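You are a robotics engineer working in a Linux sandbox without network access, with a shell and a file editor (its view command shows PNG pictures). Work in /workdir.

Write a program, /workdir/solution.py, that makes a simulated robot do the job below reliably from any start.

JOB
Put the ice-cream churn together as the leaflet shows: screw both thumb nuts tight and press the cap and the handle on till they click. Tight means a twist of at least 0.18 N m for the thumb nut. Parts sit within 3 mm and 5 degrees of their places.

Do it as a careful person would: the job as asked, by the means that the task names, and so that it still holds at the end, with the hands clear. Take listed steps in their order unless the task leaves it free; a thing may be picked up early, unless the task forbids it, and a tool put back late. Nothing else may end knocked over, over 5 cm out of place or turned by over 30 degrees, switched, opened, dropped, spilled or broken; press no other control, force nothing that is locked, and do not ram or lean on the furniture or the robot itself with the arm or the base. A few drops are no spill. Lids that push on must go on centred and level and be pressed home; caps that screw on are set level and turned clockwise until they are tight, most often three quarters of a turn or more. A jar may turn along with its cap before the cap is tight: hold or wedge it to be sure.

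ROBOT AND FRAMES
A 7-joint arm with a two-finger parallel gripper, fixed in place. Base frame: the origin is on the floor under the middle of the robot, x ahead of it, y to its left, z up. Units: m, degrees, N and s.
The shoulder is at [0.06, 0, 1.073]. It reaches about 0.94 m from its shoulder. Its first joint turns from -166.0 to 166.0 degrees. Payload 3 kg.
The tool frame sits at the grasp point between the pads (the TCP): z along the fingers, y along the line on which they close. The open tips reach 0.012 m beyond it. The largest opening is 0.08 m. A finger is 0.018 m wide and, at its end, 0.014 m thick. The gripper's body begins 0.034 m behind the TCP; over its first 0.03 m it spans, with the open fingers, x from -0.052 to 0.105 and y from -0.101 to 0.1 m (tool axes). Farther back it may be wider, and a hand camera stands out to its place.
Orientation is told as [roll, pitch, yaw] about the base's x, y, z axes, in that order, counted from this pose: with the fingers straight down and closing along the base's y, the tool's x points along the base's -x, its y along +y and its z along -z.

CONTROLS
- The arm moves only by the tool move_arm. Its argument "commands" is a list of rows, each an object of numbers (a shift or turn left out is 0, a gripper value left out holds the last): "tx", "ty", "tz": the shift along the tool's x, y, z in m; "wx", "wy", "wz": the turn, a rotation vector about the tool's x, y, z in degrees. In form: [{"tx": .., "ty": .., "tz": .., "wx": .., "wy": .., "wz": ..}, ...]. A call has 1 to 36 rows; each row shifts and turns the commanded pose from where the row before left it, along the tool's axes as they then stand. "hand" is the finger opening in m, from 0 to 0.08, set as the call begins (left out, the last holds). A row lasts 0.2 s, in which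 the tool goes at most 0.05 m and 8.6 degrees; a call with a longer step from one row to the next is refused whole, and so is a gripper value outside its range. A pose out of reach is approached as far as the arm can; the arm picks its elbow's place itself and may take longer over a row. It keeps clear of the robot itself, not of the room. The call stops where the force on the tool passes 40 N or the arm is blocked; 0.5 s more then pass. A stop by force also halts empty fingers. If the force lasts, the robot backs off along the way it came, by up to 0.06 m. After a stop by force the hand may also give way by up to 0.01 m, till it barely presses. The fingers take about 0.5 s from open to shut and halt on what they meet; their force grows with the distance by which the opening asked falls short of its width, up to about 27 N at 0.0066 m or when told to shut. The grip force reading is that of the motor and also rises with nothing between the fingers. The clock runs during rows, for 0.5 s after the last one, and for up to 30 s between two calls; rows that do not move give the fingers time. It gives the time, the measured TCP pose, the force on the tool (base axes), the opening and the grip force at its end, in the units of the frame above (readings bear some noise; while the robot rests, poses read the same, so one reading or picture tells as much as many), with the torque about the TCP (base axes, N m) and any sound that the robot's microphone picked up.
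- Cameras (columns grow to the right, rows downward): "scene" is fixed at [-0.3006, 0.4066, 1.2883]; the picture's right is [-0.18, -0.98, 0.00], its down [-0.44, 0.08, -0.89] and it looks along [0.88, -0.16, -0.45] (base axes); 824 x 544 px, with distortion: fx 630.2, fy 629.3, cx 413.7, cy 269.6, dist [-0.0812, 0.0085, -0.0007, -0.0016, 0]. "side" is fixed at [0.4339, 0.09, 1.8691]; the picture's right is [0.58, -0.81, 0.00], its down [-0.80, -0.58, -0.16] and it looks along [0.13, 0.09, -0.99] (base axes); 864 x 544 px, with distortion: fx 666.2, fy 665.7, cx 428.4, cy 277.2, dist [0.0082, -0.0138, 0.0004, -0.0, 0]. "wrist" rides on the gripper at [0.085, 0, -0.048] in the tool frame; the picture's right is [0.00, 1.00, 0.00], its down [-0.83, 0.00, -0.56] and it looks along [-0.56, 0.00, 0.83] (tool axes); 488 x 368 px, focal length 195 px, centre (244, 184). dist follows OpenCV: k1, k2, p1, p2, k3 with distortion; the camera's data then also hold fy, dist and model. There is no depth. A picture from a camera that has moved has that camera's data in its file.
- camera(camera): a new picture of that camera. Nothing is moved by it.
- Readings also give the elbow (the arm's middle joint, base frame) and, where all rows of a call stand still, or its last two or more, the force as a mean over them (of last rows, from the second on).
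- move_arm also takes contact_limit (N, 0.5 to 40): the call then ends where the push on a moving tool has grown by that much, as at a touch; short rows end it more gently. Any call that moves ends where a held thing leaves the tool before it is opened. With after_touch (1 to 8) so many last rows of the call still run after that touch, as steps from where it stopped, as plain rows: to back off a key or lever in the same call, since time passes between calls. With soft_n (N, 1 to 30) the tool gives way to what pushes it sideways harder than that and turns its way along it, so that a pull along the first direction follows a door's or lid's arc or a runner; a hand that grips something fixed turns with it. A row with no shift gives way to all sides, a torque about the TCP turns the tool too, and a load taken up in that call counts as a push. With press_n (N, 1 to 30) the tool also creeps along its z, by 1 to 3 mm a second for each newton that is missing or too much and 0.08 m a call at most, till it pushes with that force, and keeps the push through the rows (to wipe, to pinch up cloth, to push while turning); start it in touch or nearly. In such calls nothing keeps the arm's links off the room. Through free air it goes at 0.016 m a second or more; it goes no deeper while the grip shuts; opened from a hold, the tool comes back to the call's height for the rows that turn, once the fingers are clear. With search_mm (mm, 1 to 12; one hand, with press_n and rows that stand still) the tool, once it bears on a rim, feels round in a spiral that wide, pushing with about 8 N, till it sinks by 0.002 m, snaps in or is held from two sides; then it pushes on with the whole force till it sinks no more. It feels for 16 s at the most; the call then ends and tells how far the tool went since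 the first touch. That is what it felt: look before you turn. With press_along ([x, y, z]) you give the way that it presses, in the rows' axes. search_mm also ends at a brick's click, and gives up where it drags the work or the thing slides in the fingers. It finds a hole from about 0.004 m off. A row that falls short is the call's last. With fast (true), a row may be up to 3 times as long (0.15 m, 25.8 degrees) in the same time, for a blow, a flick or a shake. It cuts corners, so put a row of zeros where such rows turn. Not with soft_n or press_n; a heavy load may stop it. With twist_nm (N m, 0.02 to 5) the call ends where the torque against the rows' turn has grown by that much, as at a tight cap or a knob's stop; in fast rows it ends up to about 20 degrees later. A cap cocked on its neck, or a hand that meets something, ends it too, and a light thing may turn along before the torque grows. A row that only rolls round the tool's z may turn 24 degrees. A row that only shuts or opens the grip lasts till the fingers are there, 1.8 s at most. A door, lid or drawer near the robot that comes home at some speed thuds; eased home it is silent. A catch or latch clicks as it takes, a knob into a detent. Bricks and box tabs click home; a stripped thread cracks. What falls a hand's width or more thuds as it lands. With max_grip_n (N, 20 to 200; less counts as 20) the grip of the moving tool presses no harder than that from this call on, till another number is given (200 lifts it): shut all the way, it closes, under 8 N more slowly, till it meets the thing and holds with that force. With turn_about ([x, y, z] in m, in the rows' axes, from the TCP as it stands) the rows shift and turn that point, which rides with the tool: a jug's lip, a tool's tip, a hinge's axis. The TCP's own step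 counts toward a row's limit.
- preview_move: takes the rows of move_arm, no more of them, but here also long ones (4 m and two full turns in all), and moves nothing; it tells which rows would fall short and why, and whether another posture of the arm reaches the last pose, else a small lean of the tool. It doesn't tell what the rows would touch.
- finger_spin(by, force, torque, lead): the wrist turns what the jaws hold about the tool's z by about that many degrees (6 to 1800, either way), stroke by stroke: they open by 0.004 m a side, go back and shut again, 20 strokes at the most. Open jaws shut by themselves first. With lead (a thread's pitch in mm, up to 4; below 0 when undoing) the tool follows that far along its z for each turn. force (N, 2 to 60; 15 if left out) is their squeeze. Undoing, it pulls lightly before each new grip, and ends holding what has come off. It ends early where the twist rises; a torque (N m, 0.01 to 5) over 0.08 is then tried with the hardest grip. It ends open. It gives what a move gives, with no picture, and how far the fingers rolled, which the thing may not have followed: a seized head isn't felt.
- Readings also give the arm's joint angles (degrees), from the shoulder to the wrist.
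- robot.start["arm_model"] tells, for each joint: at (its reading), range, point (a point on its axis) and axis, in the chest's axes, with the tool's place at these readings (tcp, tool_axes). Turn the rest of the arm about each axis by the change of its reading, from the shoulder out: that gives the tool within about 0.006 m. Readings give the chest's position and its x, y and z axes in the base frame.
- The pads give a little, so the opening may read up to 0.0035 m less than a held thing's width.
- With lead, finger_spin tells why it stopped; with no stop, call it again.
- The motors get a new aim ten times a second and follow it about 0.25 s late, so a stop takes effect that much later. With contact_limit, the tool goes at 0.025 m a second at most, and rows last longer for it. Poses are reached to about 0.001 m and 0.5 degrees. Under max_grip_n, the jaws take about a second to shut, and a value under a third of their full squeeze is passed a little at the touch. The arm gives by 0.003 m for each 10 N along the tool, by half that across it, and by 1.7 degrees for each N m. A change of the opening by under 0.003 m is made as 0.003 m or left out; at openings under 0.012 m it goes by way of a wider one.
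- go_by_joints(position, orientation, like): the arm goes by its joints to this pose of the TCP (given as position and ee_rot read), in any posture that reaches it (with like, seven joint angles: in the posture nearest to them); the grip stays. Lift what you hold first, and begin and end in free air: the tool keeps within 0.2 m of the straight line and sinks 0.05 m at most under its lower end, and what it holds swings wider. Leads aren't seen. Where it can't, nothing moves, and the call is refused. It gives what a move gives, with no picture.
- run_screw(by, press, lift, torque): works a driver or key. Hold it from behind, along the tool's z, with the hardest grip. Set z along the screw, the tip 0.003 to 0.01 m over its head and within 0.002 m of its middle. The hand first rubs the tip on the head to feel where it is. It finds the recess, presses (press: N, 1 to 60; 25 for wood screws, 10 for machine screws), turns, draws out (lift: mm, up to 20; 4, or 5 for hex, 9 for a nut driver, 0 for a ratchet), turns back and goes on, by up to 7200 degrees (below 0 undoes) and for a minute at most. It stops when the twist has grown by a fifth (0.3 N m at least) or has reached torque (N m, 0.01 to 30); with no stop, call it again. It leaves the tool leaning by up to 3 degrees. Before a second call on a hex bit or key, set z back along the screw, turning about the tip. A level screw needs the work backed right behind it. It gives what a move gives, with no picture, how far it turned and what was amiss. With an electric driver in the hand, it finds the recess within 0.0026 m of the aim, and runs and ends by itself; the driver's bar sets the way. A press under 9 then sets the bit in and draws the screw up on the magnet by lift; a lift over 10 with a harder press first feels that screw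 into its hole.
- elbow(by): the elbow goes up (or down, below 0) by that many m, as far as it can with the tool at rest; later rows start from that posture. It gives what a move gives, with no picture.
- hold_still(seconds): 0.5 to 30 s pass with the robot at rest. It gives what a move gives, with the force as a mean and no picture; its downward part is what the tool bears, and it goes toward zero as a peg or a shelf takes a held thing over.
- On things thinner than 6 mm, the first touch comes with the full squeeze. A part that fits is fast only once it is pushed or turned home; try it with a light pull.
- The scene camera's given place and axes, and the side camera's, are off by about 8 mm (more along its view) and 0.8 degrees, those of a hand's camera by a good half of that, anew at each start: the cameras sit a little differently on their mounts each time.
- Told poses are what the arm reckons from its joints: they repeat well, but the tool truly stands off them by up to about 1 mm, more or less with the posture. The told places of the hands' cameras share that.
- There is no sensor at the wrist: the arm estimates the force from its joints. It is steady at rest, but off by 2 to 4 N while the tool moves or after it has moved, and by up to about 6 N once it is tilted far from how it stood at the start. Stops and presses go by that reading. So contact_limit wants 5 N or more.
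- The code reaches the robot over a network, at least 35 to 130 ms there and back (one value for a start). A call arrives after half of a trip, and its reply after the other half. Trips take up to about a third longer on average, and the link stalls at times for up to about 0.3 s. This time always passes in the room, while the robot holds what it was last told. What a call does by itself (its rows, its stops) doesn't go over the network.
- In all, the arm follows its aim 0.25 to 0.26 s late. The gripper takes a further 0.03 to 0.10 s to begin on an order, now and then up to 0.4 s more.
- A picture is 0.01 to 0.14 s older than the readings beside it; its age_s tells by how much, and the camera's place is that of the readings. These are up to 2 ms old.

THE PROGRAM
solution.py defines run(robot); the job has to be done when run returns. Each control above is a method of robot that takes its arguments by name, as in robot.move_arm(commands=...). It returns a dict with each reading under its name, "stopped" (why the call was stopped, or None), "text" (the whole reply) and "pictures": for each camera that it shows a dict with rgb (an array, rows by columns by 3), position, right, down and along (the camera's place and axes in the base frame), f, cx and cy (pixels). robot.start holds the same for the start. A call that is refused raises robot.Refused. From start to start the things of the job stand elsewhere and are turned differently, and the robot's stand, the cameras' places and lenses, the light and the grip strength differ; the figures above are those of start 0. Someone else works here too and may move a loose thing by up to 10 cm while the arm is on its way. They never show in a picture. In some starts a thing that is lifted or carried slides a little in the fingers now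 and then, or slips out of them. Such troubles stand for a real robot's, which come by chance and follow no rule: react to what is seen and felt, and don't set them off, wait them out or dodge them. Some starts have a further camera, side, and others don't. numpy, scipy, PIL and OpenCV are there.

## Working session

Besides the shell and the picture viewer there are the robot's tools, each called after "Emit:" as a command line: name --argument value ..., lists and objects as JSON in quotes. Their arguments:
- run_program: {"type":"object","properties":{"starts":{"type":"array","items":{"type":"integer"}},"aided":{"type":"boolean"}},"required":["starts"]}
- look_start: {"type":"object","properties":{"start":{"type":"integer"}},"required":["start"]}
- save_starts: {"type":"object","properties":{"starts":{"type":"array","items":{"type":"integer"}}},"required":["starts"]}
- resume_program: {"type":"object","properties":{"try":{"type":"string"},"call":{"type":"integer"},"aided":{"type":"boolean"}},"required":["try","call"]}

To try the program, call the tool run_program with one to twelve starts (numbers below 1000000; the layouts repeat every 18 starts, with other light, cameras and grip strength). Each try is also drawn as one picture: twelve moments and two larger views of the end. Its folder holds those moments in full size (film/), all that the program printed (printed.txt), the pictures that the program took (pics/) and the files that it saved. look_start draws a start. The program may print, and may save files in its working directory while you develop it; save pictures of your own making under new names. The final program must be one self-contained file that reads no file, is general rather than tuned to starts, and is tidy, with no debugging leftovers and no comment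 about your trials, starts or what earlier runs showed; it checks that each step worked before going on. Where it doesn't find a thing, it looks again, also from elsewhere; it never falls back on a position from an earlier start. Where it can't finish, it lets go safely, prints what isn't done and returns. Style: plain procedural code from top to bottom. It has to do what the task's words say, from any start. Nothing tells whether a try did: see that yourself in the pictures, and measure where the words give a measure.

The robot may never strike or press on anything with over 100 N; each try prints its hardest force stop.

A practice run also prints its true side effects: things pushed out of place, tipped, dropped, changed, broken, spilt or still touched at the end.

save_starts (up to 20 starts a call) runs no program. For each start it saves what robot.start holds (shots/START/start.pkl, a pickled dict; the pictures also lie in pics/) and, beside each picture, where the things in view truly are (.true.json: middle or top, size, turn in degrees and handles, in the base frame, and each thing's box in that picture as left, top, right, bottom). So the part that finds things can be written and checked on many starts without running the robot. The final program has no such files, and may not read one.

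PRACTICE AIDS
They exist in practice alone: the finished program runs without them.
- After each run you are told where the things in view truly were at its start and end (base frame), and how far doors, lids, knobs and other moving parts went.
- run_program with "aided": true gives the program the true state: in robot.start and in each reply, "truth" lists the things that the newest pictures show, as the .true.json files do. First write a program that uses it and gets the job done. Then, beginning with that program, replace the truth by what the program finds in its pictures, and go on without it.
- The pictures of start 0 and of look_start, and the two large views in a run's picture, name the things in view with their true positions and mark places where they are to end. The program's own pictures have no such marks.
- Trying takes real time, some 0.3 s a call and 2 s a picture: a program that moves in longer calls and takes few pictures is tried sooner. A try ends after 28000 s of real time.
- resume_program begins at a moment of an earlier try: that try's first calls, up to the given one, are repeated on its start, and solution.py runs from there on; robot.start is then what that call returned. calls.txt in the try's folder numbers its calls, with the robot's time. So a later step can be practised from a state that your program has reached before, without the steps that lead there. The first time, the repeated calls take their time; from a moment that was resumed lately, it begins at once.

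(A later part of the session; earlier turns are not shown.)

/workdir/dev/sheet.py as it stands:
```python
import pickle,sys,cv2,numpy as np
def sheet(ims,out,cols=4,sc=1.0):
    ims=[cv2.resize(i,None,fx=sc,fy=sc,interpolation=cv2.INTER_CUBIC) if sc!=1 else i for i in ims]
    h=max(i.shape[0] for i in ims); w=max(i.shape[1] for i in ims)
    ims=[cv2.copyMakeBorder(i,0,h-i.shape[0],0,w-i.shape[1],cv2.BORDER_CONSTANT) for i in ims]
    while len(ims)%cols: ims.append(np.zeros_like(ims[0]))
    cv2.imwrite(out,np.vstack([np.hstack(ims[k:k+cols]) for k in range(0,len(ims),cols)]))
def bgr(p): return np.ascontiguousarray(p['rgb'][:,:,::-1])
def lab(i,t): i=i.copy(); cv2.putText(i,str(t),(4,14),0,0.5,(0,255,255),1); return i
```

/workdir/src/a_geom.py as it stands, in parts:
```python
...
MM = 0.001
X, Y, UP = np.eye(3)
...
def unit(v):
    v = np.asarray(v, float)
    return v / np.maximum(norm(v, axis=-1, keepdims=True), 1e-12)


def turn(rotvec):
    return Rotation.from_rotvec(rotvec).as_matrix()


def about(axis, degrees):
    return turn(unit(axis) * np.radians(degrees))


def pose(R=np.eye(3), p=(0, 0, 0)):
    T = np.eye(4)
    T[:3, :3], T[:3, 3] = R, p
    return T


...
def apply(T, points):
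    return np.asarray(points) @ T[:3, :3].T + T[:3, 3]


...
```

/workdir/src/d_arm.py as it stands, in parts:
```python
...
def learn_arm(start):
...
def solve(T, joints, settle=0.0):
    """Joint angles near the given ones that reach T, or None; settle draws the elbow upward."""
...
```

Emit:
run_program --starts '[0,1,2,3,5,6,8,10,12,14,17]' --aided true

```text
start 0: the program ran to its end; ended at 59 s after 49 calls; force stops 0; side effects: none; picture: runs/007_start0/film.png
truly, at the start (base frame, m): churn tub middle [0.593, 0.269, 0.829], turned -52.0 degrees; churn can middle [0.465, 0.113, 0.796], turned 50.0 degrees; churn dasher middle [0.359, 0.503, 0.843], turned -47.0 degrees; can lid middle [0.272, 0.351, 0.764], turned 12.0 degrees; churn bridge middle [0.82, 0.071, 0.756], turned 141.0 degrees; white bush middle [0.804, -0.008, 0.76], turned -49.0 degrees; red crank middle [0.749, -0.145, 0.758], turned 33.0 degrees; thumb nut middle [0.687, 0.058, 0.758], turned -90.0 degrees; thumb nut middle [0.673, 0.121, 0.758], turned -165.0 degrees; shaft cap middle [0.88, 0.109, 0.748], turned -40.0 degrees; crank handle middle [0.668, 0.005, 0.762], turned -34.0 degrees; crank board middle [0.735, 0.025, 0.75], turned -49.0 degrees
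truly, at the end (base frame, m): churn tub middle [0.593, 0.269, 0.829], turned -52.0 degrees; churn can middle [0.465, 0.113, 0.796], turned 50.0 degrees; churn dasher middle [0.359, 0.503, 0.843], turned -47.0 degrees; can lid middle [0.272, 0.351, 0.764], turned 12.0 degrees; churn bridge middle [0.82, 0.071, 0.756], turned 141.0 degrees; white bush middle [0.804, -0.008, 0.76], turned -49.0 degrees; red crank middle [0.749, -0.145, 0.758], turned 33.0 degrees; thumb nut middle [0.687, 0.058, 0.758], turned -90.0 degrees; thumb nut middle [0.673, 0.121, 0.758], turned -165.0 degrees; shaft cap middle [0.88, 0.109, 0.748], turned -40.0 degrees; crank handle middle [0.668, 0.005, 0.762], turned -34.0 degrees; dasher board middle [0.335, 0.419, 0.752], turned -47.0 degrees; leaflet middle [0.812, 0.478, 0.873], turned -43.0 degrees
az 17.533959215237434

start 1: the program ran to its end; ended at 60 s after 49 calls; force stops 0; side effects: none; picture: runs/007_start1/film.png
truly, at the start (base frame, m): churn tub middle [0.581, 0.334, 0.829], turned -51.0 degrees; churn can middle [0.457, 0.203, 0.796], turned -146.0 degrees; churn dasher middle [0.371, 0.582, 0.843], turned -46.0 degrees; can lid middle [0.361, 0.432, 0.764], turned 32.0 degrees; churn bridge middle [0.906, 0.114, 0.756], turned -21.0 degrees; white bush middle [0.813, 0.071, 0.76], turned -45.0 degrees; red crank middle [0.701, 0.018, 0.765], turned -136.0 degrees; thumb nut middle [0.678, 0.218, 0.752], turned 15.0 degrees; thumb nut middle [0.513, 0.129, 0.748], turned 148.0 degrees; shaft cap middle [0.589, 0.145, 0.748], turned 162.0 degrees; crank handle middle [0.838, -0.045, 0.752], turned -119.0 degrees
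truly, at the end (base frame, m): churn tub middle [0.581, 0.334, 0.829], turned -51.0 degrees; churn can middle [0.457, 0.203, 0.796], turned -146.0 degrees; churn dasher middle [0.371, 0.582, 0.843], turned -46.0 degrees; can lid middle [0.361, 0.432, 0.764], turned 32.0 degrees; churn bridge middle [0.906, 0.114, 0.756], turned -21.0 degrees; white bush middle [0.813, 0.071, 0.76], turned -45.0 degrees; red crank middle [0.701, 0.018, 0.765], turned -136.0 degrees; thumb nut middle [0.678, 0.218, 0.752], turned 15.0 degrees; thumb nut middle [0.513, 0.129, 0.748], turned 148.0 degrees; shaft cap middle [0.589, 0.145, 0.748], turned 162.0 degrees; crank handle middle [0.838, -0.045, 0.752], turned -119.0 degrees; dasher board middle [0.348, 0.498, 0.752], turned -46.0 degrees; leaflet middle [0.79, 0.573, 0.873], turned -42.0 degrees
az 14.198660946566028

start 2: the program ran to its end; ended at 62 s after 49 calls; force stops 0; side effects: none; picture: runs/007_start2/film.png
truly, at the start (base frame, m): churn tub middle [0.559, 0.469, 0.829], turned -48.0 degrees; churn can middle [0.316, 0.39, 0.796], turned -143.0 degrees; churn dasher middle [0.337, 0.667, 0.843], turned -52.0 degrees; can lid middle [0.155, 0.609, 0.761], turned -8.0 degrees; churn bridge middle [0.774, 0.265, 0.756], turned -47.0 degrees; white bush middle [0.774, 0.17, 0.76], turned -47.0 degrees; red crank middle [0.655, 0.092, 0.765], turned -87.0 degrees; thumb nut middle [0.501, 0.228, 0.748], turned 28.0 degrees; thumb nut middle [0.55, 0.186, 0.758], turned -77.0 degrees; shaft cap middle [0.667, 0.281, 0.758], turned 61.0 degrees; crank handle middle [0.602, 0.161, 0.762], turned -119.0 degrees
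truly, at the end (base frame, m): churn tub middle [0.559, 0.469, 0.829], turned -48.0 degrees; churn can middle [0.316, 0.39, 0.796], turned -143.0 degrees; churn dasher middle [0.337, 0.667, 0.843], turned -52.0 degrees; can lid middle [0.155, 0.609, 0.761], turned -8.0 degrees; churn bridge middle [0.774, 0.265, 0.756], turned -47.0 degrees; white bush middle [0.774, 0.17, 0.76], turned -47.0 degrees; red crank middle [0.655, 0.092, 0.765], turned -87.0 degrees; thumb nut middle [0.501, 0.228, 0.748], turned 28.0 degrees; thumb nut middle [0.55, 0.186, 0.758], turned -77.0 degrees; shaft cap middle [0.667, 0.281, 0.758], turned 61.0 degrees; crank handle middle [0.602, 0.161, 0.762], turned -119.0 degrees; dasher board middle [0.306, 0.585, 0.752], turned -52.0 degrees; leaflet middle [0.748, 0.667, 0.873], turned -30.0 degrees
az 23.896421219011494

start 3: the program ran to its end; ended at 61 s after 49 calls; force stops 0; side effects: none; picture: runs/007_start3/film.png
truly, at the start (base frame, m): churn tub middle [0.607, 0.279, 0.829], turned -50.0 degrees; churn can middle [0.506, 0.15, 0.796], turned -133.0 degrees; churn dasher middle [0.394, 0.556, 0.843], turned -39.0 degrees; can lid middle [0.525, 0.541, 0.762], turned -33.0 degrees; churn bridge middle [0.793, 0.206, 0.756], turned -122.0 degrees; white bush middle [0.849, 0.035, 0.76], turned -45.0 degrees; red crank middle [0.82, 0.101, 0.765], turned 4.0 degrees; thumb nut middle [0.929, 0.153, 0.748], turned -167.0 degrees; thumb nut middle [0.83, -0.066, 0.753], turned 51.0 degrees; shaft cap middle [0.773, -0.098, 0.758], turned 55.0 degrees; crank handle middle [0.874, 0.173, 0.757], turned 13.0 degrees
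truly, at the end (base frame, m): churn tub middle [0.607, 0.279, 0.829], turned -50.0 degrees; churn can middle [0.506, 0.15, 0.796], turned -133.0 degrees; churn dasher middle [0.394, 0.556, 0.843], turned -39.0 degrees; can lid middle [0.525, 0.541, 0.762], turned -33.0 degrees; churn bridge middle [0.793, 0.206, 0.756], turned -122.0 degrees; white bush middle [0.849, 0.035, 0.76], turned -45.0 degrees; red crank middle [0.82, 0.101, 0.765], turned 4.0 degrees; thumb nut middle [0.929, 0.153, 0.748], turned -167.0 degrees; thumb nut middle [0.83, -0.066, 0.753], turned 51.0 degrees; shaft cap middle [0.773, -0.098, 0.758], turned 55.0 degrees; crank handle middle [0.874, 0.173, 0.757], turned 13.0 degrees; dasher board middle [0.382, 0.47, 0.752], turned -39.0 degrees
az 5.798599416456259

start 5: the program ran to its end; ended at 61 s after 49 calls; force stops 0; side effects: none; picture: runs/007_start5/film.png
truly, at the start (base frame, m): churn tub middle [0.541, 0.335, 0.829], turned -46.0 degrees; churn can middle [0.308, 0.402, 0.806], turned -42.0 degrees; churn dasher middle [0.289, 0.591, 0.843], turned -38.0 degrees; can lid middle [0.143, 0.501, 0.763], turned -122.0 degrees; churn bridge middle [0.739, 0.166, 0.756], turned -45.0 degrees; white bush middle [0.742, 0.071, 0.76], turned -45.0 degrees; red crank middle [0.631, -0.003, 0.765], turned 139.0 degrees; thumb nut middle [0.724, -0.033, 0.75], turned -56.0 degrees; thumb nut middle [0.607, 0.09, 0.758], turned 138.0 degrees; shaft cap middle [0.491, 0.066, 0.748], turned 165.0 degrees; crank handle middle [0.827, 0.15, 0.756], turned 17.0 degrees
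truly, at the end (base frame, m): churn tub middle [0.541, 0.335, 0.829], turned -46.0 degrees; churn can middle [0.308, 0.402, 0.806], turned -42.0 degrees; churn dasher middle [0.289, 0.591, 0.843], turned -38.0 degrees; can lid middle [0.143, 0.501, 0.763], turned -122.0 degrees; churn bridge middle [0.739, 0.166, 0.756], turned -45.0 degrees; white bush middle [0.742, 0.071, 0.76], turned -45.0 degrees; red crank middle [0.631, -0.003, 0.765], turned 139.0 degrees; thumb nut middle [0.724, -0.033, 0.75], turned -56.0 degrees; thumb nut middle [0.607, 0.09, 0.758], turned 138.0 degrees; shaft cap middle [0.491, 0.066, 0.748], turned 165.0 degrees; crank handle middle [0.827, 0.15, 0.756], turned 17.0 degrees; dasher board middle [0.278, 0.504, 0.752], turned -38.0 degrees; leaflet middle [0.742, 0.558, 0.873], turned -37.0 degrees
az 23.174505755905386

start 6: the program ran to its end; ended at 63 s after 49 calls; force stops 0; side effects: none; picture: runs/007_start6/film.png
truly, at the start (base frame, m): churn tub middle [0.552, 0.487, 0.829], turned -40.0 degrees; churn can middle [0.369, 0.372, 0.796], turned 169.0 degrees; churn dasher middle [0.315, 0.723, 0.843], turned -49.0 degrees; can lid middle [0.189, 0.579, 0.764], turned -141.0 degrees; churn bridge middle [0.841, 0.192, 0.746], turned -141.0 degrees; white bush middle [0.743, 0.212, 0.76], turned -45.0 degrees; red crank middle [0.467, 0.278, 0.755], turned -35.0 degrees; thumb nut middle [0.676, 0.14, 0.758], turned 167.0 degrees; thumb nut middle [0.585, 0.272, 0.758], turned 57.0 degrees; shaft cap middle [0.621, 0.153, 0.758], turned 26.0 degrees; crank handle middle [0.642, 0.106, 0.762], turned 80.0 degrees; crank board middle [0.672, 0.24, 0.75], turned -45.0 degrees
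truly, at the end (base frame, m): churn tub middle [0.552, 0.487, 0.829], turned -40.0 degrees; churn can middle [0.369, 0.372, 0.796], turned 169.0 degrees; churn dasher middle [0.315, 0.723, 0.843], turned -49.0 degrees; can lid middle [0.189, 0.579, 0.764], turned -141.0 degrees; churn bridge middle [0.841, 0.192, 0.746], turned -141.0 degrees; white bush middle [0.743, 0.212, 0.76], turned -45.0 degrees; red crank middle [0.467, 0.278, 0.755], turned -35.0 degrees; thumb nut middle [0.676, 0.14, 0.758], turned 167.0 degrees; thumb nut middle [0.585, 0.272, 0.758], turned 57.0 degrees; shaft cap middle [0.621, 0.153, 0.758], turned 26.0 degrees; crank handle middle [0.642, 0.106, 0.762], turned 80.0 degrees; dasher board middle [0.287, 0.64, 0.752], turned -49.0 degrees; leaflet middle [0.715, 0.692, 0.873], turned -56.0 degrees
az 31.702073996279534

start 8: the program ran to its end; ended at 60 s after 49 calls; force stops 0; side effects: none; picture: runs/007_start8/film.png
truly, at the start (base frame, m): churn tub middle [0.545, 0.344, 0.829], turned -48.0 degrees; churn can middle [0.466, 0.573, 0.796], turned 132.0 degrees; churn dasher middle [0.313, 0.545, 0.843], turned -47.0 degrees; can lid middle [0.314, 0.262, 0.754], turned 141.0 degrees; churn bridge middle [0.821, 0.187, 0.753], turned 51.0 degrees; white bush middle [0.731, 0.075, 0.76], turned -44.0 degrees; red crank middle [0.765, 0.313, 0.755], turned -47.0 degrees; thumb nut middle [0.516, 0.155, 0.754], turned 43.0 degrees; thumb nut middle [0.629, -0.046, 0.758], turned 111.0 degrees; shaft cap middle [0.575, -0.038, 0.748], turned -119.0 degrees; crank handle middle [0.445, 0.126, 0.752], turned -32.0 degrees
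truly, at the end (base frame, m): churn tub middle [0.545, 0.344, 0.829], turned -48.0 degrees; churn can middle [0.466, 0.573, 0.796], turned 132.0 degrees; churn dasher middle [0.313, 0.545, 0.843], turned -47.0 degrees; can lid middle [0.314, 0.262, 0.754], turned 141.0 degrees; churn bridge middle [0.821, 0.187, 0.753], turned 51.0 degrees; white bush middle [0.731, 0.075, 0.76], turned -44.0 degrees; red crank middle [0.765, 0.313, 0.755], turned -47.0 degrees; thumb nut middle [0.516, 0.155, 0.754], turned 43.0 degrees; thumb nut middle [0.629, -0.046, 0.758], turned 111.0 degrees; shaft cap middle [0.575, -0.038, 0.748], turned -119.0 degrees; crank handle middle [0.445, 0.126, 0.752], turned -32.0 degrees; dasher board middle [0.288, 0.462, 0.752], turned -47.0 degrees; leaflet middle [0.758, 0.561, 0.873], turned -40.0 degrees
az 6.086537940419457

start 10: the program ran to its end; ended at 59 s after 49 calls; force stops 0; side effects: none; picture: runs/007_start10/film.png
truly, at the start (base frame, m): churn tub middle [0.567, 0.389, 0.829], turned -48.0 degrees; churn can middle [0.27, 0.407, 0.806], turned 101.0 degrees; churn dasher middle [0.36, 0.598, 0.843], turned -44.0 degrees; can lid middle [0.163, 0.513, 0.76], turned 128.0 degrees; churn bridge middle [0.778, 0.23, 0.756], turned -115.0 degrees; white bush middle [0.784, 0.108, 0.76], turned -35.0 degrees; red crank middle [0.543, 0.132, 0.755], turned 56.0 degrees; thumb nut middle [0.436, 0.197, 0.748], turned 103.0 degrees; thumb nut middle [0.656, 0.012, 0.758], turned 36.0 degrees; shaft cap middle [0.773, 0.022, 0.758], turned 67.0 degrees; crank handle middle [0.743, -0.034, 0.762], turned 50.0 degrees
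truly, at the end (base frame, m): churn tub middle [0.567, 0.389, 0.829], turned -48.0 degrees; churn can middle [0.27, 0.407, 0.806], turned 101.0 degrees; churn dasher middle [0.36, 0.598, 0.843], turned -44.0 degrees; can lid middle [0.163, 0.513, 0.76], turned 128.0 degrees; churn bridge middle [0.778, 0.23, 0.756], turned -115.0 degrees; white bush middle [0.784, 0.108, 0.76], turned -35.0 degrees; red crank middle [0.543, 0.132, 0.755], turned 56.0 degrees; thumb nut middle [0.436, 0.197, 0.748], turned 103.0 degrees; thumb nut middle [0.656, 0.012, 0.758], turned 36.0 degrees; shaft cap middle [0.773, 0.022, 0.758], turned 67.0 degrees; crank handle middle [0.743, -0.034, 0.762], turned 50.0 degrees; dasher board middle [0.339, 0.512, 0.752], turned -44.0 degrees
az 25.083853005075984

start 12: the program ran to its end; ended at 60 s after 49 calls; force stops 0; side effects: none; picture: runs/007_start12/film.png
truly, at the start (base frame, m): churn tub middle [0.509, 0.31, 0.829], turned -47.0 degrees; churn can middle [0.213, 0.266, 0.803], turned 49.0 degrees; churn dasher middle [0.271, 0.536, 0.843], turned -50.0 degrees; can lid middle [0.085, 0.474, 0.761], turned -140.0 degrees; churn bridge middle [0.844, 0.158, 0.746], turned 123.0 degrees; white bush middle [0.707, 0.035, 0.76], turned -45.0 degrees; red crank middle [0.578, -0.101, 0.755], turned -47.0 degrees; thumb nut middle [0.299, 0.182, 0.748], turned 170.0 degrees; thumb nut middle [0.757, -0.005, 0.754], turned 43.0 degrees; shaft cap middle [0.421, 0.112, 0.748], turned 48.0 degrees; crank handle middle [0.415, 0.061, 0.752], turned -83.0 degrees; crank board middle [0.636, 0.064, 0.75], turned -45.0 degrees
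truly, at the end (base frame, m): churn tub middle [0.509, 0.31, 0.829], turned -47.0 degrees; churn can middle [0.213, 0.266, 0.803], turned 49.0 degrees; churn dasher middle [0.271, 0.536, 0.843], turned -50.0 degrees; can lid middle [0.085, 0.474, 0.761], turned -140.0 degrees; churn bridge middle [0.844, 0.158, 0.746], turned 123.0 degrees; white bush middle [0.707, 0.035, 0.76], turned -45.0 degrees; red crank middle [0.578, -0.101, 0.755], turned -47.0 degrees; thumb nut middle [0.299, 0.182, 0.748], turned 170.0 degrees; thumb nut middle [0.757, -0.005, 0.754], turned 43.0 degrees; shaft cap middle [0.421, 0.112, 0.748], turned 48.0 degrees; crank handle middle [0.415, 0.061, 0.752], turned -83.0 degrees; dasher board middle [0.242, 0.453, 0.752], turned -50.0 degrees
az 13.042082207278792

start 14: the program ran to its end; ended at 62 s after 49 calls; force stops 0; side effects: none; picture: runs/007_start14/film.png
truly, at the start (base frame, m): churn tub middle [0.549, 0.274, 0.829], turned -52.0 degrees; churn can middle [0.455, 0.502, 0.802], turned -45.0 degrees; churn dasher middle [0.346, 0.505, 0.843], turned -54.0 degrees; can lid middle [0.239, 0.294, 0.761], turned 56.0 degrees; churn bridge middle [0.797, 0.141, 0.756], turned -39.0 degrees; white bush middle [0.778, 0.035, 0.76], turned -45.0 degrees; red crank middle [0.75, -0.115, 0.76], turned 101.0 degrees; thumb nut middle [0.357, 0.231, 0.748], turned -68.0 degrees; thumb nut middle [0.725, 0.009, 0.758], turned 162.0 degrees; shaft cap middle [0.559, -0.01, 0.748], turned -172.0 degrees; crank handle middle [0.785, -0.019, 0.762], turned 114.0 degrees
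truly, at the end (base frame, m): churn tub middle [0.549, 0.274, 0.829], turned -52.0 degrees; churn can middle [0.455, 0.502, 0.802], turned -45.0 degrees; churn dasher middle [0.346, 0.505, 0.843], turned -54.0 degrees; can lid middle [0.239, 0.294, 0.761], turned 56.0 degrees; churn bridge middle [0.797, 0.141, 0.756], turned -39.0 degrees; white bush middle [0.778, 0.035, 0.76], turned -45.0 degrees; red crank middle [0.75, -0.115, 0.76], turned 101.0 degrees; thumb nut middle [0.357, 0.231, 0.748], turned -68.0 degrees; thumb nut middle [0.725, 0.009, 0.758], turned 162.0 degrees; shaft cap middle [0.559, -0.01, 0.748], turned -172.0 degrees; crank handle middle [0.785, -0.019, 0.762], turned 114.0 degrees; dasher board middle [0.312, 0.424, 0.752], turned -54.0 degrees
az 3.2048985617153676

start 17: the program ran to its end; ended at 62 s after 49 calls; force stops 0; side effects: none; picture: runs/007_start17/film.png
truly, at the start (base frame, m): churn tub middle [0.534, 0.353, 0.829], turned -44.0 degrees; churn can middle [0.282, 0.334, 0.806], turned -10.0 degrees; churn dasher middle [0.316, 0.57, 0.843], turned -44.0 degrees; can lid middle [0.177, 0.524, 0.764], turned 11.0 degrees; churn bridge middle [0.737, 0.192, 0.756], turned -69.0 degrees; white bush middle [0.734, 0.063, 0.76], turned -51.0 degrees; red crank middle [0.578, -0.017, 0.763], turned 63.0 degrees; thumb nut middle [0.768, -0.04, 0.748], turned -133.0 degrees; thumb nut middle [0.608, -0.054, 0.752], turned -41.0 degrees; shaft cap middle [0.829, 0.089, 0.758], turned -49.0 degrees; crank handle middle [0.844, 0.033, 0.752], turned -180.0 degrees; crank board middle [0.667, 0.098, 0.75], turned -51.0 degrees; dasher board middle [0.297, 0.485, 0.752], turned -44.0 degrees
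truly, at the end (base frame, m): churn tub middle [0.534, 0.353, 0.829], turned -44.0 degrees; churn can middle [0.282, 0.334, 0.806], turned -10.0 degrees; churn dasher middle [0.316, 0.57, 0.843], turned -44.0 degrees; can lid middle [0.177, 0.524, 0.764], turned 11.0 degrees; churn bridge middle [0.737, 0.192, 0.756], turned -69.0 degrees; white bush middle [0.734, 0.063, 0.76], turned -51.0 degrees; red crank middle [0.578, -0.017, 0.763], turned 63.0 degrees; thumb nut middle [0.768, -0.04, 0.748], turned -133.0 degrees; thumb nut middle [0.608, -0.054, 0.752], turned -41.0 degrees; shaft cap middle [0.829, 0.089, 0.758], turned -49.0 degrees; crank handle middle [0.844, 0.033, 0.752], turned -180.0 degrees; dasher board middle [0.297, 0.485, 0.752], turned -44.0 degrees
az 10.249440281158568
```

```bash
cd /workdir; ls runs
```

```text
002_start3
003_start11
004_start11
005_start4
006_start4
007_start0
007_start1
007_start10
007_start12
007_start14
007_start17
007_start2
007_start3
007_start5
007_start6
007_start8
```

```bash
cd /workdir; cat > src/b_parts.py <<'E'

# ---------------------------------------------------------------- shapes (given in mm)

def lathe(profile, x=0.0, cut=False):
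    """A body of revolution from its (radius, height) corners; with cut it is a hole."""
    corners = np.array(profile, float) * MM
    floor = corners[:, 1].min() - MM
    cells = np.round((corners - [0, floor]) * 1e4).astype(np.int32)
    grid = np.zeros(cells.max(0)[::-1] + 12, np.uint8)
    cv2.fillPoly(grid, [cells], 1)
    grid = (cv2.dilate if cut else cv2.erode)(grid, np.ones((5, 5), np.uint8))
    return dict(corners=corners, at=X * x * MM, grid=grid > 0, floor=floor, cut=cut)


def rod(radius, z0, z1, x=0.0, cut=False):
    return lathe([(0, z0), (radius, z0), (radius, z1), (0, z1)], x, cut)


def block(x0, x1, y, z0, z1, cut=False):
    return dict(low=np.array([x0, -y, z0]) * MM, high=np.array([x1, y, z1]) * MM, cut=cut)


def inside(solids, points):
    hit = np.zeros(points.shape[:-1], bool)
    for s in solids:
        if "grid" in s:
            rows, columns = s["grid"].shape
            i = np.clip((points[..., 2] - s["floor"]) * 1e4, 0, rows - 1)
            j = np.minimum(np.hypot(points[..., 0] - s["at"][0], points[..., 1]) * 1e4, columns - 1)
            here = s["grid"][i.astype(int), j.astype(int)]
        else:
            skin = (-0.2 if s["cut"] else 0.2) * MM
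            here = ((points > s["low"] + skin) & (points < s["high"] - skin)).all(-1)
        hit = hit & ~here if s["cut"] else hit | here
    return hit


def circle(radius, z, count):
    a = np.linspace(0, 2 * np.pi, count, endpoint=False)
    return np.c_[radius * np.cos(a), radius * np.sin(a), np.full(count, z)]


def lattice(low, high, gap):
    ticks = [np.linspace(a, b, int(np.ceil((b - a) / gap)) + 1) for a, b in zip(low, high)]
    return np.stack(np.meshgrid(*ticks, indexing="ij"), -1).reshape(-1, len(ticks))


def surface(solids, gap):
    """Points all over the outside of the solids."""
    points = []
    for s in solids:
        if s["cut"]:
            continue
        if "grid" in s:
            for a, b in zip(s["corners"], np.roll(s["corners"], -1, 0)):
                for r, z in np.linspace(a, b, int(norm(b - a) / gap) + 1, endpoint=False):
                    points.append(circle(r, z, int(2 * np.pi * r / gap) + 1) + s["at"])
        else:
            p = lattice(s["low"], s["high"], gap)
            points.append(p[(np.isclose(p, s["low"]) | np.isclose(p, s["high"])).any(1)])
    return np.vstack(points)


def shape(solids, gap=3, is_round=False):
    cloud = surface(solids, gap * MM)
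    low, high = cloud.min(0), cloud.max(0)
    return dict(solids=solids, cloud=cloud, middle=(low + high) / 2, size=norm(high - low),
                height=high[2], round=is_round)


STUD_X = 98 * MM
PIN_X = 61 * MM
SHAPES = {
    "tub": shape([lathe([(0, 0), (79, 0), (86.8, 110), (75.9, 110), (68.7, 14), (0, 14)]),
                  lathe([(49, 14), (56.4, 14), (56.4, 21), (49, 21)]),
                  block(86.7, 109.2, 13.1, 71, 151.7), rod(3.9, 151.7, 177.2, 98),
                  block(-109.2, -86.7, 13.1, 71, 151.7), rod(3.9, 151.7, 177.2, -98)], 5),
    "can": shape([lathe([(0, 0), (48, 0), (48, 112), (45.4, 112), (45.4, 4), (0, 4)])], 5, True),
    "dasher": shape([rod(5.9, 0, 156), block(-3.9, 3.9, 3.9, 156, 176), rod(3.5, 176, 185),
                     block(34.7, 42.2, 2.6, 17, 93), block(-42.2, -34.7, 2.6, 17, 93)]),
    "lid": shape([lathe([(6.5, 8), (49, 8), (49, 0), (52.4, 0), (52.4, 7.6), (51, 12), (15.9, 12),
                         (15.9, 29), (6.5, 29)])], 4, True),
    "bridge": shape([block(-112.8, 112.8, 18.8, 0, 12), rod(9.6, 0, 12, cut=True),
                     rod(4.5, 0, 12, 98, cut=True), rod(4.5, 0, 12, -98, cut=True)], 4),
    "nut": shape([lathe([(4.1, 0), (8.1, 0), (8.1, 5.4), (13.8, 5.4), (13.8, 16), (4.1, 16)])],
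                 2.5, True),
    "bush": shape([lathe([(6.5, 0), (8.1, 0), (9.3, 2.5), (9.3, 10.4), (14, 10.4), (14, 21),
                          (6.5, 21)])], 2.5, True),
    "crank": shape([block(-11.8, 11.8, 11.8, 0, 18), block(11.8, 70.6, 7.8, 0, 9.6),
                    rod(4.3, 9.6, 29.6, 61), block(-4.2, 4.2, 4.2, 0, 18, cut=True)]),
    "cap": shape([lathe([(3.8, 0), (9.6, 0), (9.6, 14), (5, 17), (0, 17), (0, 10), (3.8, 10)])],
                 2.5, True),
    "handle": shape([lathe([(4.6, 0), (9.1, 0), (13.3, 37.8), (7.8, 43.8), (0, 43.8), (0, 20),
                            (4.6, 20)])], 2.5, True),
    "wide board": shape([block(-119.7, 119.7, 129.6, 0, 9.6)], 5),
    "narrow board": shape([block(-109.7, 109.7, 129.6, 0, 9.6)], 5),
}

E
cat > src/c_vision.py <<'E'

# ---------------------------------------------------------------- fitting shapes to pictures

MOUNT = {"error": np.eye(4)}


def make_view(picture, tool, width):
    """A picture with what is needed to measure in it."""
    told = pose(np.c_[picture["right"], picture["down"], picture["along"]], picture["position"])
    lab = cv2.cvtColor(picture["rgb"].astype(np.float32) / 255, cv2.COLOR_RGB2Lab)
    view = dict(told=told, tool=tool, width=width, rgb=picture["rgb"], f=picture["f"],
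                centre=np.array([picture["cx"], picture["cy"]]) - 0.5,
                lab=cv2.GaussianBlur(lab * np.float32([2, 2.5, 2.5]), (0, 0), 0.5))
    return mounted(view)


def mounted(view):
    """Set the view's camera on its measured mount, and mask the hand in the picture."""
    view["T"] = view["told"] @ MOUNT["error"]
    free = np.ones(view["rgb"].shape[:2], np.uint8)
    for low, high in hand_boxes(view["width"])[:FINGER_BOXES + 1]:
        corners = lattice(low - MM, high + MM, 1.0)
        corners[:, 2] = np.maximum(corners[:, 2], -0.045)
        outline = cv2.convexHull(np.int32(project(view, apply(view["tool"], corners))))
        cv2.fillConvexPoly(free, outline, 0)
    view["free"] = free > 0
    return view


def project(view, points):
    local = (points - view["T"][:3, 3]) @ view["T"][:3, :3]
    return local[..., :2] / np.maximum(local[..., 2:], 5 * MM) * view["f"] + view["centre"]


def rays(view, pixels):
    flat = (np.asarray(pixels, float) - view["centre"]) / view["f"]
    return unit(np.c_[flat, np.ones(len(flat))] @ view["T"][:3, :3].T)


def in_sight(view, pixels):
    rows, columns = view["free"].shape
    ok = (pixels > 3).all(-1) & (pixels[..., 0] < columns - 4) & (pixels[..., 1] < rows - 4)
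    ok[ok] = view["free"][pixels[ok][:, 1].astype(int), pixels[ok][:, 0].astype(int)]
    return ok


def sample(image, pixels):
    return cv2.remap(image, pixels.astype(np.float32), None, cv2.INTER_CUBIC,
                     borderMode=cv2.BORDER_REPLICATE)


def contour(solids, eye, gap):
    """Points and directions along the solids' creases, and their outlines as seen from eye."""
    points, directions, lines = [], [], []
    for s in solids:
        if "grid" in s:
            ex, ey, ez = eye - s["at"]
            for (r0, z0), (r1, z1) in zip(s["corners"], np.roll(s["corners"], -1, 0)):
                if r0 > 0:
                    ring = circle(r0, z0, max(8, int(2 * np.pi * r0 / gap)))
                    points.append(ring + s["at"])
                    directions.append(np.c_[-ring[:, 1], ring[:, 0], 0 * ring[:, 2]] / r0)
                if z0 == z1 or r0 + r1 == 0 or s["cut"]:
                    continue
                graze = (r0 + (r1 - r0) * (ez - z0) / (z1 - z0)) / (np.hypot(ex, ey) + 1e-9)
                for side in (1, -1) if abs(graze) < 1 else ():
                    a = np.arctan2(ey, ex) + side * np.arccos(graze)
                    out = np.array([np.cos(a), np.sin(a), 0])
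                    lines.append((s["at"] + r0 * out + z0 * UP, s["at"] + r1 * out + z1 * UP))
        else:
            for k in range(3):
                for bits in range(8):
                    upper = np.array([bits & 1, bits & 2, bits & 4], bool)
                    if not upper[k]:
                        a = np.where(upper, s["high"], s["low"])
                        lines.append((a, np.where(np.arange(3) == k, s["high"], a)))
    for a, b in lines:
        n = int(norm(b - a) / gap + 0.5)
        points.append(a + np.outer((np.arange(n) + 0.5) / max(n, 1), b - a))
        directions.append(np.tile(unit(b - a), (n, 1)))
    return np.vstack(points), np.vstack(directions)


def hidden(kind, T, points, eye):
    """Which points the part at T hides from the eye."""
    part = SHAPES[kind]
    points, eye = apply(inv(T), points) - part["middle"], apply(inv(T), eye) - part["middle"]
    way = unit(eye - points)
    nearest = -(points * way).sum(1)
    half = np.sqrt(np.maximum(part["size"] ** 2 / 4 - (points ** 2).sum(1) + nearest ** 2, 0))
    first, last = np.maximum(nearest - half, 0), nearest + half
    near = last > first
    steps = np.linspace(first[near], last[near], int(min(part["size"] / MM, 130)), axis=1)
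    result = np.zeros(len(points), bool)
    result[near] = inside(part["solids"], (points + part["middle"])[near, None]
                          + way[near, None] * steps[..., None]).any(1)
    return result


def seen_edges(kind, T, view, others):
    """The part's edge points that the view shows, in the part's own frame."""
    eye = view["T"][:3, 3]
    distance = norm(eye - apply(T, SHAPES[kind]["middle"]))
    gap = max(2.5 * distance / view["f"], SHAPES[kind]["size"] / 70)
    points, directions = contour(SHAPES[kind]["solids"], apply(inv(T), eye), gap)
    world = apply(T, points)
    ok = in_sight(view, project(view, world))
    for other, where in [(kind, T), *others]:
        ok[ok] = ~hidden(other, where, world[ok], eye)
    return points[ok], directions[ok]


def find_edges(view, points, directions, T, span):
    """For each edge point: how far across it the picture's edge lies, and how clear that is."""
    world = apply(T, points)
    pixels = project(view, world)
    along = unit(project(view, world + 0.1 * MM * directions @ T[:3, :3].T) - pixels)
    across = np.c_[along[:, 1], -along[:, 0]]
    ticks = np.arange(-span - 1.5, span + 1.51, 0.5)
    line = pixels[:, None] + ticks[:, None] * across[:, None]
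    colours = sum(sample(view["lab"], line + k * along[:, None]) for k in (-1, 0, 1)) / 3
    slope = norm(colours[:, 2:] - colours[:, :-2], axis=2)
    before, here, after, ticks = slope[:, :-2], slope[:, 1:-1], slope[:, 2:], ticks[2:-2]
    clear = (here >= after) * (here > before) * (here > 2.5) * here / (here + 10)
    best = np.arange(len(here)), (clear * np.exp(-0.5 * (ticks / (0.6 * span)) ** 2)).argmax(1)
    bend = np.minimum(before[best] - 2 * here[best] + after[best], -1e-6)
    offset = (ticks[best[1]] + 0.25 * (before[best] - after[best]) / bend) * (clear[best] > 0)
    local = (world - view["T"][:3, 3]) @ view["T"][:3, :3]
    gain = np.c_[across, -(across * local[:, :2]).sum(1) / local[:, 2]] * view["f"] / local[:, 2:]
    return world, gain @ view["T"][:3, :3].T, offset, clear[best]


def robust_step(J, offset, weight, span, damping, bias=0.0):
    step = np.zeros(J.shape[1])
    for _ in range(4):
        k = weight / (1 + ((offset - J @ step) / (0.25 * span)) ** 2)
        step = np.linalg.solve(J.T @ (k[:, None] * J) + np.diag(damping), J.T @ (k * offset) - bias)
    return step


ANY_WAY = np.eye(6)
UPRIGHT = np.eye(6)[[0, 1, 2, 5]]
SLIDING = np.eye(6)[[0, 1, 5]]


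def fit(kind, T, views, spans=(6, 4, 2.5, 1.5, 1.5), freedom=ANY_WAY, others=()):
    """Move the part's pose till its edges lie on those in the views; gives pose and score.

    The rows of freedom are the shifts and turns (about the part's middle) that are allowed.
    """
    damping = freedom ** 2 @ [1e4, 1e4, 1e4, 2, 2, 2]
    for span in spans:
        edges = [(view, *seen_edges(kind, T, view, others)) for view in views]
        edges = [e for e in edges if len(e[1])]
        if sum(len(e[1]) for e in edges) < 12:
            return T, 0.0
        for _ in range(3):
            found = [find_edges(*e, T, span) for e in edges]
            world, gain, offset, weight = map(np.concatenate, zip(*found))
            middle = apply(T, SHAPES[kind]["middle"])
            J = np.c_[gain, np.cross(world - middle, gain)] @ freedom.T
            step = robust_step(J, offset, weight, span, damping) @ freedom
            R = turn(step[3:])
            T = pose(R, middle + step[:3] - R @ middle) @ T
    return T, float(np.mean(weight * np.exp(-0.5 * (offset / 0.7) ** 2)))


# ---------------------------------------------------------------- the camera's mount

def matched_features(views):
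    """Pairs of pixels that show the same spot in two views."""
    sift = cv2.SIFT_create(contrastThreshold=0.015, enable_precise_upscale=True)
    features = []
    for view in views:
        mask = cv2.erode(np.uint8(view["free"]), np.ones((41, 41), np.uint8))
        keys, codes = sift.detectAndCompute(cv2.cvtColor(view["rgb"], cv2.COLOR_RGB2GRAY), mask)
        if len(keys) > 10:
            features.append((view, np.array([k.pt for k in keys]), codes))
    pairs = []
    for i, (a, spots_a, codes_a) in enumerate(features):
        for b, spots_b, codes_b in features[:i]:
            good = [m for m, n in cv2.BFMatcher().knnMatch(codes_a, codes_b, k=2)
                    if m.distance < 0.72 * n.distance]
            if len(good) > 5 and norm(a["T"][:3, 3] - b["T"][:3, 3]) > 0.03:
                pairs.append((a, b, spots_a[[m.queryIdx for m in good]],
                              spots_b[[m.trainIdx for m in good]]))
    return pairs


def ray_gaps(a, b, spots_a, spots_b):
    """By how many pixels the rays through matched spots miss each other."""
    u, v, base = rays(a, spots_a), rays(b, spots_b), unit(b["T"][:3, 3] - a["T"][:3, 3])
    scale = np.hypot(norm(np.cross(base, u), axis=1), norm(np.cross(base, v), axis=1))
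    return a["f"] * (np.cross(u, v) @ base) / scale


def mount_from_features(views, pairs):
    def gaps(x):
        MOUNT["error"] = pose(turn(x[3:]), x[:3])
        for view in views:
            view["T"] = view["told"] @ MOUNT["error"]
        return np.concatenate([ray_gaps(*pair) for pair in pairs])

    x = np.zeros(6)
    for scale in (3.0, 1.0, 0.3):
        x = least_squares(gaps, x, loss="cauchy", f_scale=scale, x_scale=[MM] * 3 + [3 * MM] * 3).x
    return int((abs(gaps(x)) < 0.7).sum())


def mount_from_tub(views, T):
    """Refine the mount and the tub's pose together; gives that pose."""
    for span in (3, 2, 1.5, 1.5, 1.5):
        blocks = []
        for view in views:
            points, directions = seen_edges("tub", T, view, ())
            if len(points):
                world, gain, offset, weight = find_edges(view, points, directions, T, span)
                R, eye = view["T"][:3, :3], view["T"][:3, 3]
                J = np.c_[gain, np.cross(world - T[:3, 3], gain)[:, 2],
                          -gain @ R, -np.cross(world - eye, gain) @ R]
                blocks.append((J, offset, weight))
        step = robust_step(*map(np.concatenate, zip(*blocks)), span, np.full(10, 100.0))
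        T = pose(turn(UP * step[3]) @ T[:3, :3], T[:3, 3] + step[:3])
        MOUNT["error"] = MOUNT["error"] @ pose(turn(step[7:]), step[4:7])
        for view in views:
            mounted(view)
    return T

E
cat > src/e_clear.py <<'E'

# ---------------------------------------------------------------- keeping clear

FINGER_BOXES = 6


def hand_boxes(width):
    """The hand as boxes in the tool frame: fingers, palm, and what is mounted behind it."""
    w = width / MM / 2
    finger = [(9, w, w + 14, -9, 12), (10, w + 7, w + 21, -22, -9), (11, w + 12, w + 27, -35, -22)]
    boxes = [((-x, y0, z0), (x, y1, z1)) for x, y0, y1, z0, z1 in finger]
    boxes += [((-x, -y1, z0), (x, -y0, z1)) for x, y0, y1, z0, z1 in finger]
    boxes += [((-23, -103, -60), (23, 103, -35)), ((-32, -104, -112), (32, 116, -60)),
              ((-53, -25, -88), (-23, 25, -46)), ((72, -17, -92), (112, 17, -46)),
              ((23, -10, -105), (75, 10, -70)), ((-46, -80, -165), (75, 46, -108))]
    return np.array(boxes) * MM

E
cat > dev/lib.py <<'E'
import sys,glob,json,pickle,time; sys.path.insert(0,'/workdir/dev')
from sheet import *
for _f in sorted(glob.glob('/workdir/src/*.py')): exec(compile(open(_f).read(),_f,'exec'),globals())
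np.set_printoptions(precision=2,suppress=True,linewidth=170)
NAMES={'churn tub':'tub','churn can':'can','churn dasher':'dasher','can lid':'lid','churn bridge':'bridge','white bush':'bush','red crank':'crank','thumb nut':'nut','shaft cap':'cap','crank handle':'handle','crank board':'wide board','dasher board':'narrow board','leaflet':'leaflet'}
SURVEYS={int(f.split('start')[1].split('/')[0]):f for f in sorted(glob.glob('/workdir/runs/00[67]_start*/pics.pkl'))}
def load(i):
    D=pickle.load(open(SURVEYS[i],'rb')); MOUNT['error']=np.eye(4); learn_arm(D['start'])
    V=[dict(make_view(q['pic'],pose(q['R'],q['pos']),q['width']),tag=q['tag']) for q in D['pics']]
    tr={}
    for q in D['pics']:
        for t in q['truth']: tr[(NAMES[t['name']],tuple(t['centre']))]=t
    return V,[(k[0],t) for k,t in tr.items()]
def draw(items,view,size=300,pad=1.3,others=(),whole=False):
    uv=np.vstack([project(view,apply(T,seen_edges(k,T,view,others)[0])) for k,T in items]+[np.zeros((0,2))])
    if whole:
        im=cv2.resize(bgr(view),None,fx=whole,fy=whole,interpolation=cv2.INTER_CUBIC); uv=(uv+.5)*whole-.5
    else:
        b=project(view,apply(items[0][1],SHAPES[items[0][0]]['cloud']))
        c=(b.min(0)+b.max(0))/2; r=min(250,(b.max(0)-b.min(0)).max()/2*pad)
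        k=size/(2*r); A=np.array([[k,0,size/2-k*c[0]],[0,k,size/2-k*c[1]]])
        im=cv2.warpAffine(bgr(view),A,(size,size),flags=cv2.INTER_CUBIC); uv=uv@A[:,:2].T+A[:,2]
    for u in uv: cv2.circle(im,(int(round(u[0])),int(round(u[1]))),1 if not whole else 0,(255,0,255),-1)
    return im
E
cat > dev/t_cal.py <<'E'
from lib import *
ims=[];M={}
for i in SURVEYS:
    V,tr=load(i); t0=time.time()
    t=[t for k,t in tr if k=='tub'][0]; T0=pose(about(UP,t['yaw']),t['centre'][:2]+[0.74])
    cal=[v for v in V if v['tag']=='cal']
    pairs=matched_features(V); n=mount_from_features(V,pairs); [mounted(v) for v in V]
    E1=MOUNT['error'].copy(); T,s=fit('tub',T0,cal,freedom=UPRIGHT); t1=time.time()
    T2=mount_from_tub(cal,T); E2=MOUNT['error'].copy(); T2,s2=fit('tub',T2,cal,(1.5,),freedom=UPRIGHT); [mounted(v) for v in V]
    Rt=cal[0]['tool'][:3,:3].T@cal[0]['told'][:3,:3]
    f=lambda E:np.r_[Rt@E[:3,3]*1000,np.degrees(Rotation.from_matrix(E[:3,:3]).as_rotvec())]
    print(i,n,'sift',f(E1),'tub-sift',f(E2)-f(E1),'err',(T[:3,3]-T0[:3,3])*1000,(T2[:3,3]-T0[:3,3])*1000,'%.2f %.2f'%(s,s2),'%.1fs %.1fs'%(t1-t0,time.time()-t1))
    M[i]=E2
    v=V[5]; im=bgr(v); e=cv2.Canny(np.uint8(v['free'])*255,50,100); im[e>0]=(255,0,255); ims.append(im[220:])
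sheet(ims,'/workdir/v/t.png',3); pickle.dump(M,open('/workdir/dev/mounts.pkl','wb'))
E
python3 dev/t_cal.py
```

```text
4 1359 sift [ 2.45 -0.17  2.84  0.18 -0.05 -0.04] tub-sift [ 0.05  0.06  0.4   0.02  0.11 -0.24] err [-0.25 -0.38  0.67] [-0.45 -0.29  0.18] 0.56 0.57 3.4s 1.4s
0 1306 sift [  7.     1.93 -12.64   0.13  -0.49   0.06] tub-sift [-0.29 -0.19 -0.19  0.11  0.03  0.02] err [ 0.27 -0.39  0.29] [ 0.27 -0.44  0.07] 0.59 0.59 8.1s 1.3s
1 1514 sift [ 6.65  2.66  0.85  0.19 -0.36 -0.34] tub-sift [-0.71 -0.04 -0.57  0.15 -0.05  0.17] err [-0.05  0.8  -0.21] [ 0.05  0.75 -0.01] 0.54 0.54 5.2s 1.3s
10 2095 sift [-6.31  1.63  2.36 -0.05 -0.35  0.47] tub-sift [ 0.55  0.23 -1.88  0.03 -0.04  0.  ] err [ 0.29  0.21 -1.53] [ 0.34  0.14 -0.29] 0.45 0.49 4.2s 1.4s
12 1066 sift [ 0.66 -2.41 -3.92 -0.05 -0.23 -0.01] tub-sift [-0.72  0.1   0.47  0.13  0.05 -0.08] err [-0.31 -0.27  0.98] [-0.37 -0.15  0.46] 0.59 0.60 2.8s 1.5s
14 1788 sift [ 2.5   0.9   3.28 -0.26  0.5  -0.31] tub-sift [ 0.06  0.09 -1.03  0.09  0.01 -0.02] err [-0.38  0.77 -0.52] [-0.43  0.76 -0.07] 0.45 0.47 3.7s 1.3s
17 1703 sift [ 5.61 -3.77  2.35 -0.11  0.17  0.29] tub-sift [-0.19  0.09 -0.62  0.1  -0.02  0.  ] err [ 0.9   0.26 -0.29] [ 0.91  0.24 -0.11] 0.51 0.51 4.4s 1.4s
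2 1718 sift [ 1.38  4.47  0.38 -0.25  0.26 -0.21] tub-sift [-0.11  0.15 -0.62  0.09  0.   -0.01] err [-1.   -0.43 -0.31] [-1.04 -0.42 -0.14] 0.51 0.51 5.2s 1.6s
3 1917 sift [ 3.12 -2.87 -0.77 -0.38 -0.16 -0.06] tub-sift [-0.02  0.03 -1.06  0.08 -0.04  0.12] err [-0.58  0.59 -0.19] [-0.55  0.57  0.38] 0.51 0.52 4.5s 1.5s
5 2058 sift [ 2.3  -1.66 -2.48 -0.06  0.41  0.15] tub-sift [-0.5   0.38 -0.24  0.13 -0.1   0.15] err [-0.24  0.33  0.08] [-0.19  0.29  0.  ] 0.50 0.50 4.6s 1.4s
6 2110 sift [ 4.59 -1.94 -1.2   0.51 -0.24 -0.5 ] tub-sift [-1.17 -0.12  0.79  0.16 -0.05  0.23] err [ 0.22  0.73 -0.48] [ 0.32  0.75 -1.24] 0.44 0.46 4.9s 1.4s
8 2449 sift [-0.1  -1.45 -4.08  0.04 -0.26  0.35] tub-sift [-0.13 -0.1  -1.05  0.12  0.02 -0.03] err [-0.3   0.54 -0.6 ] [-0.27  0.5  -0.18] 0.50 0.52 3.9s 1.2s
```

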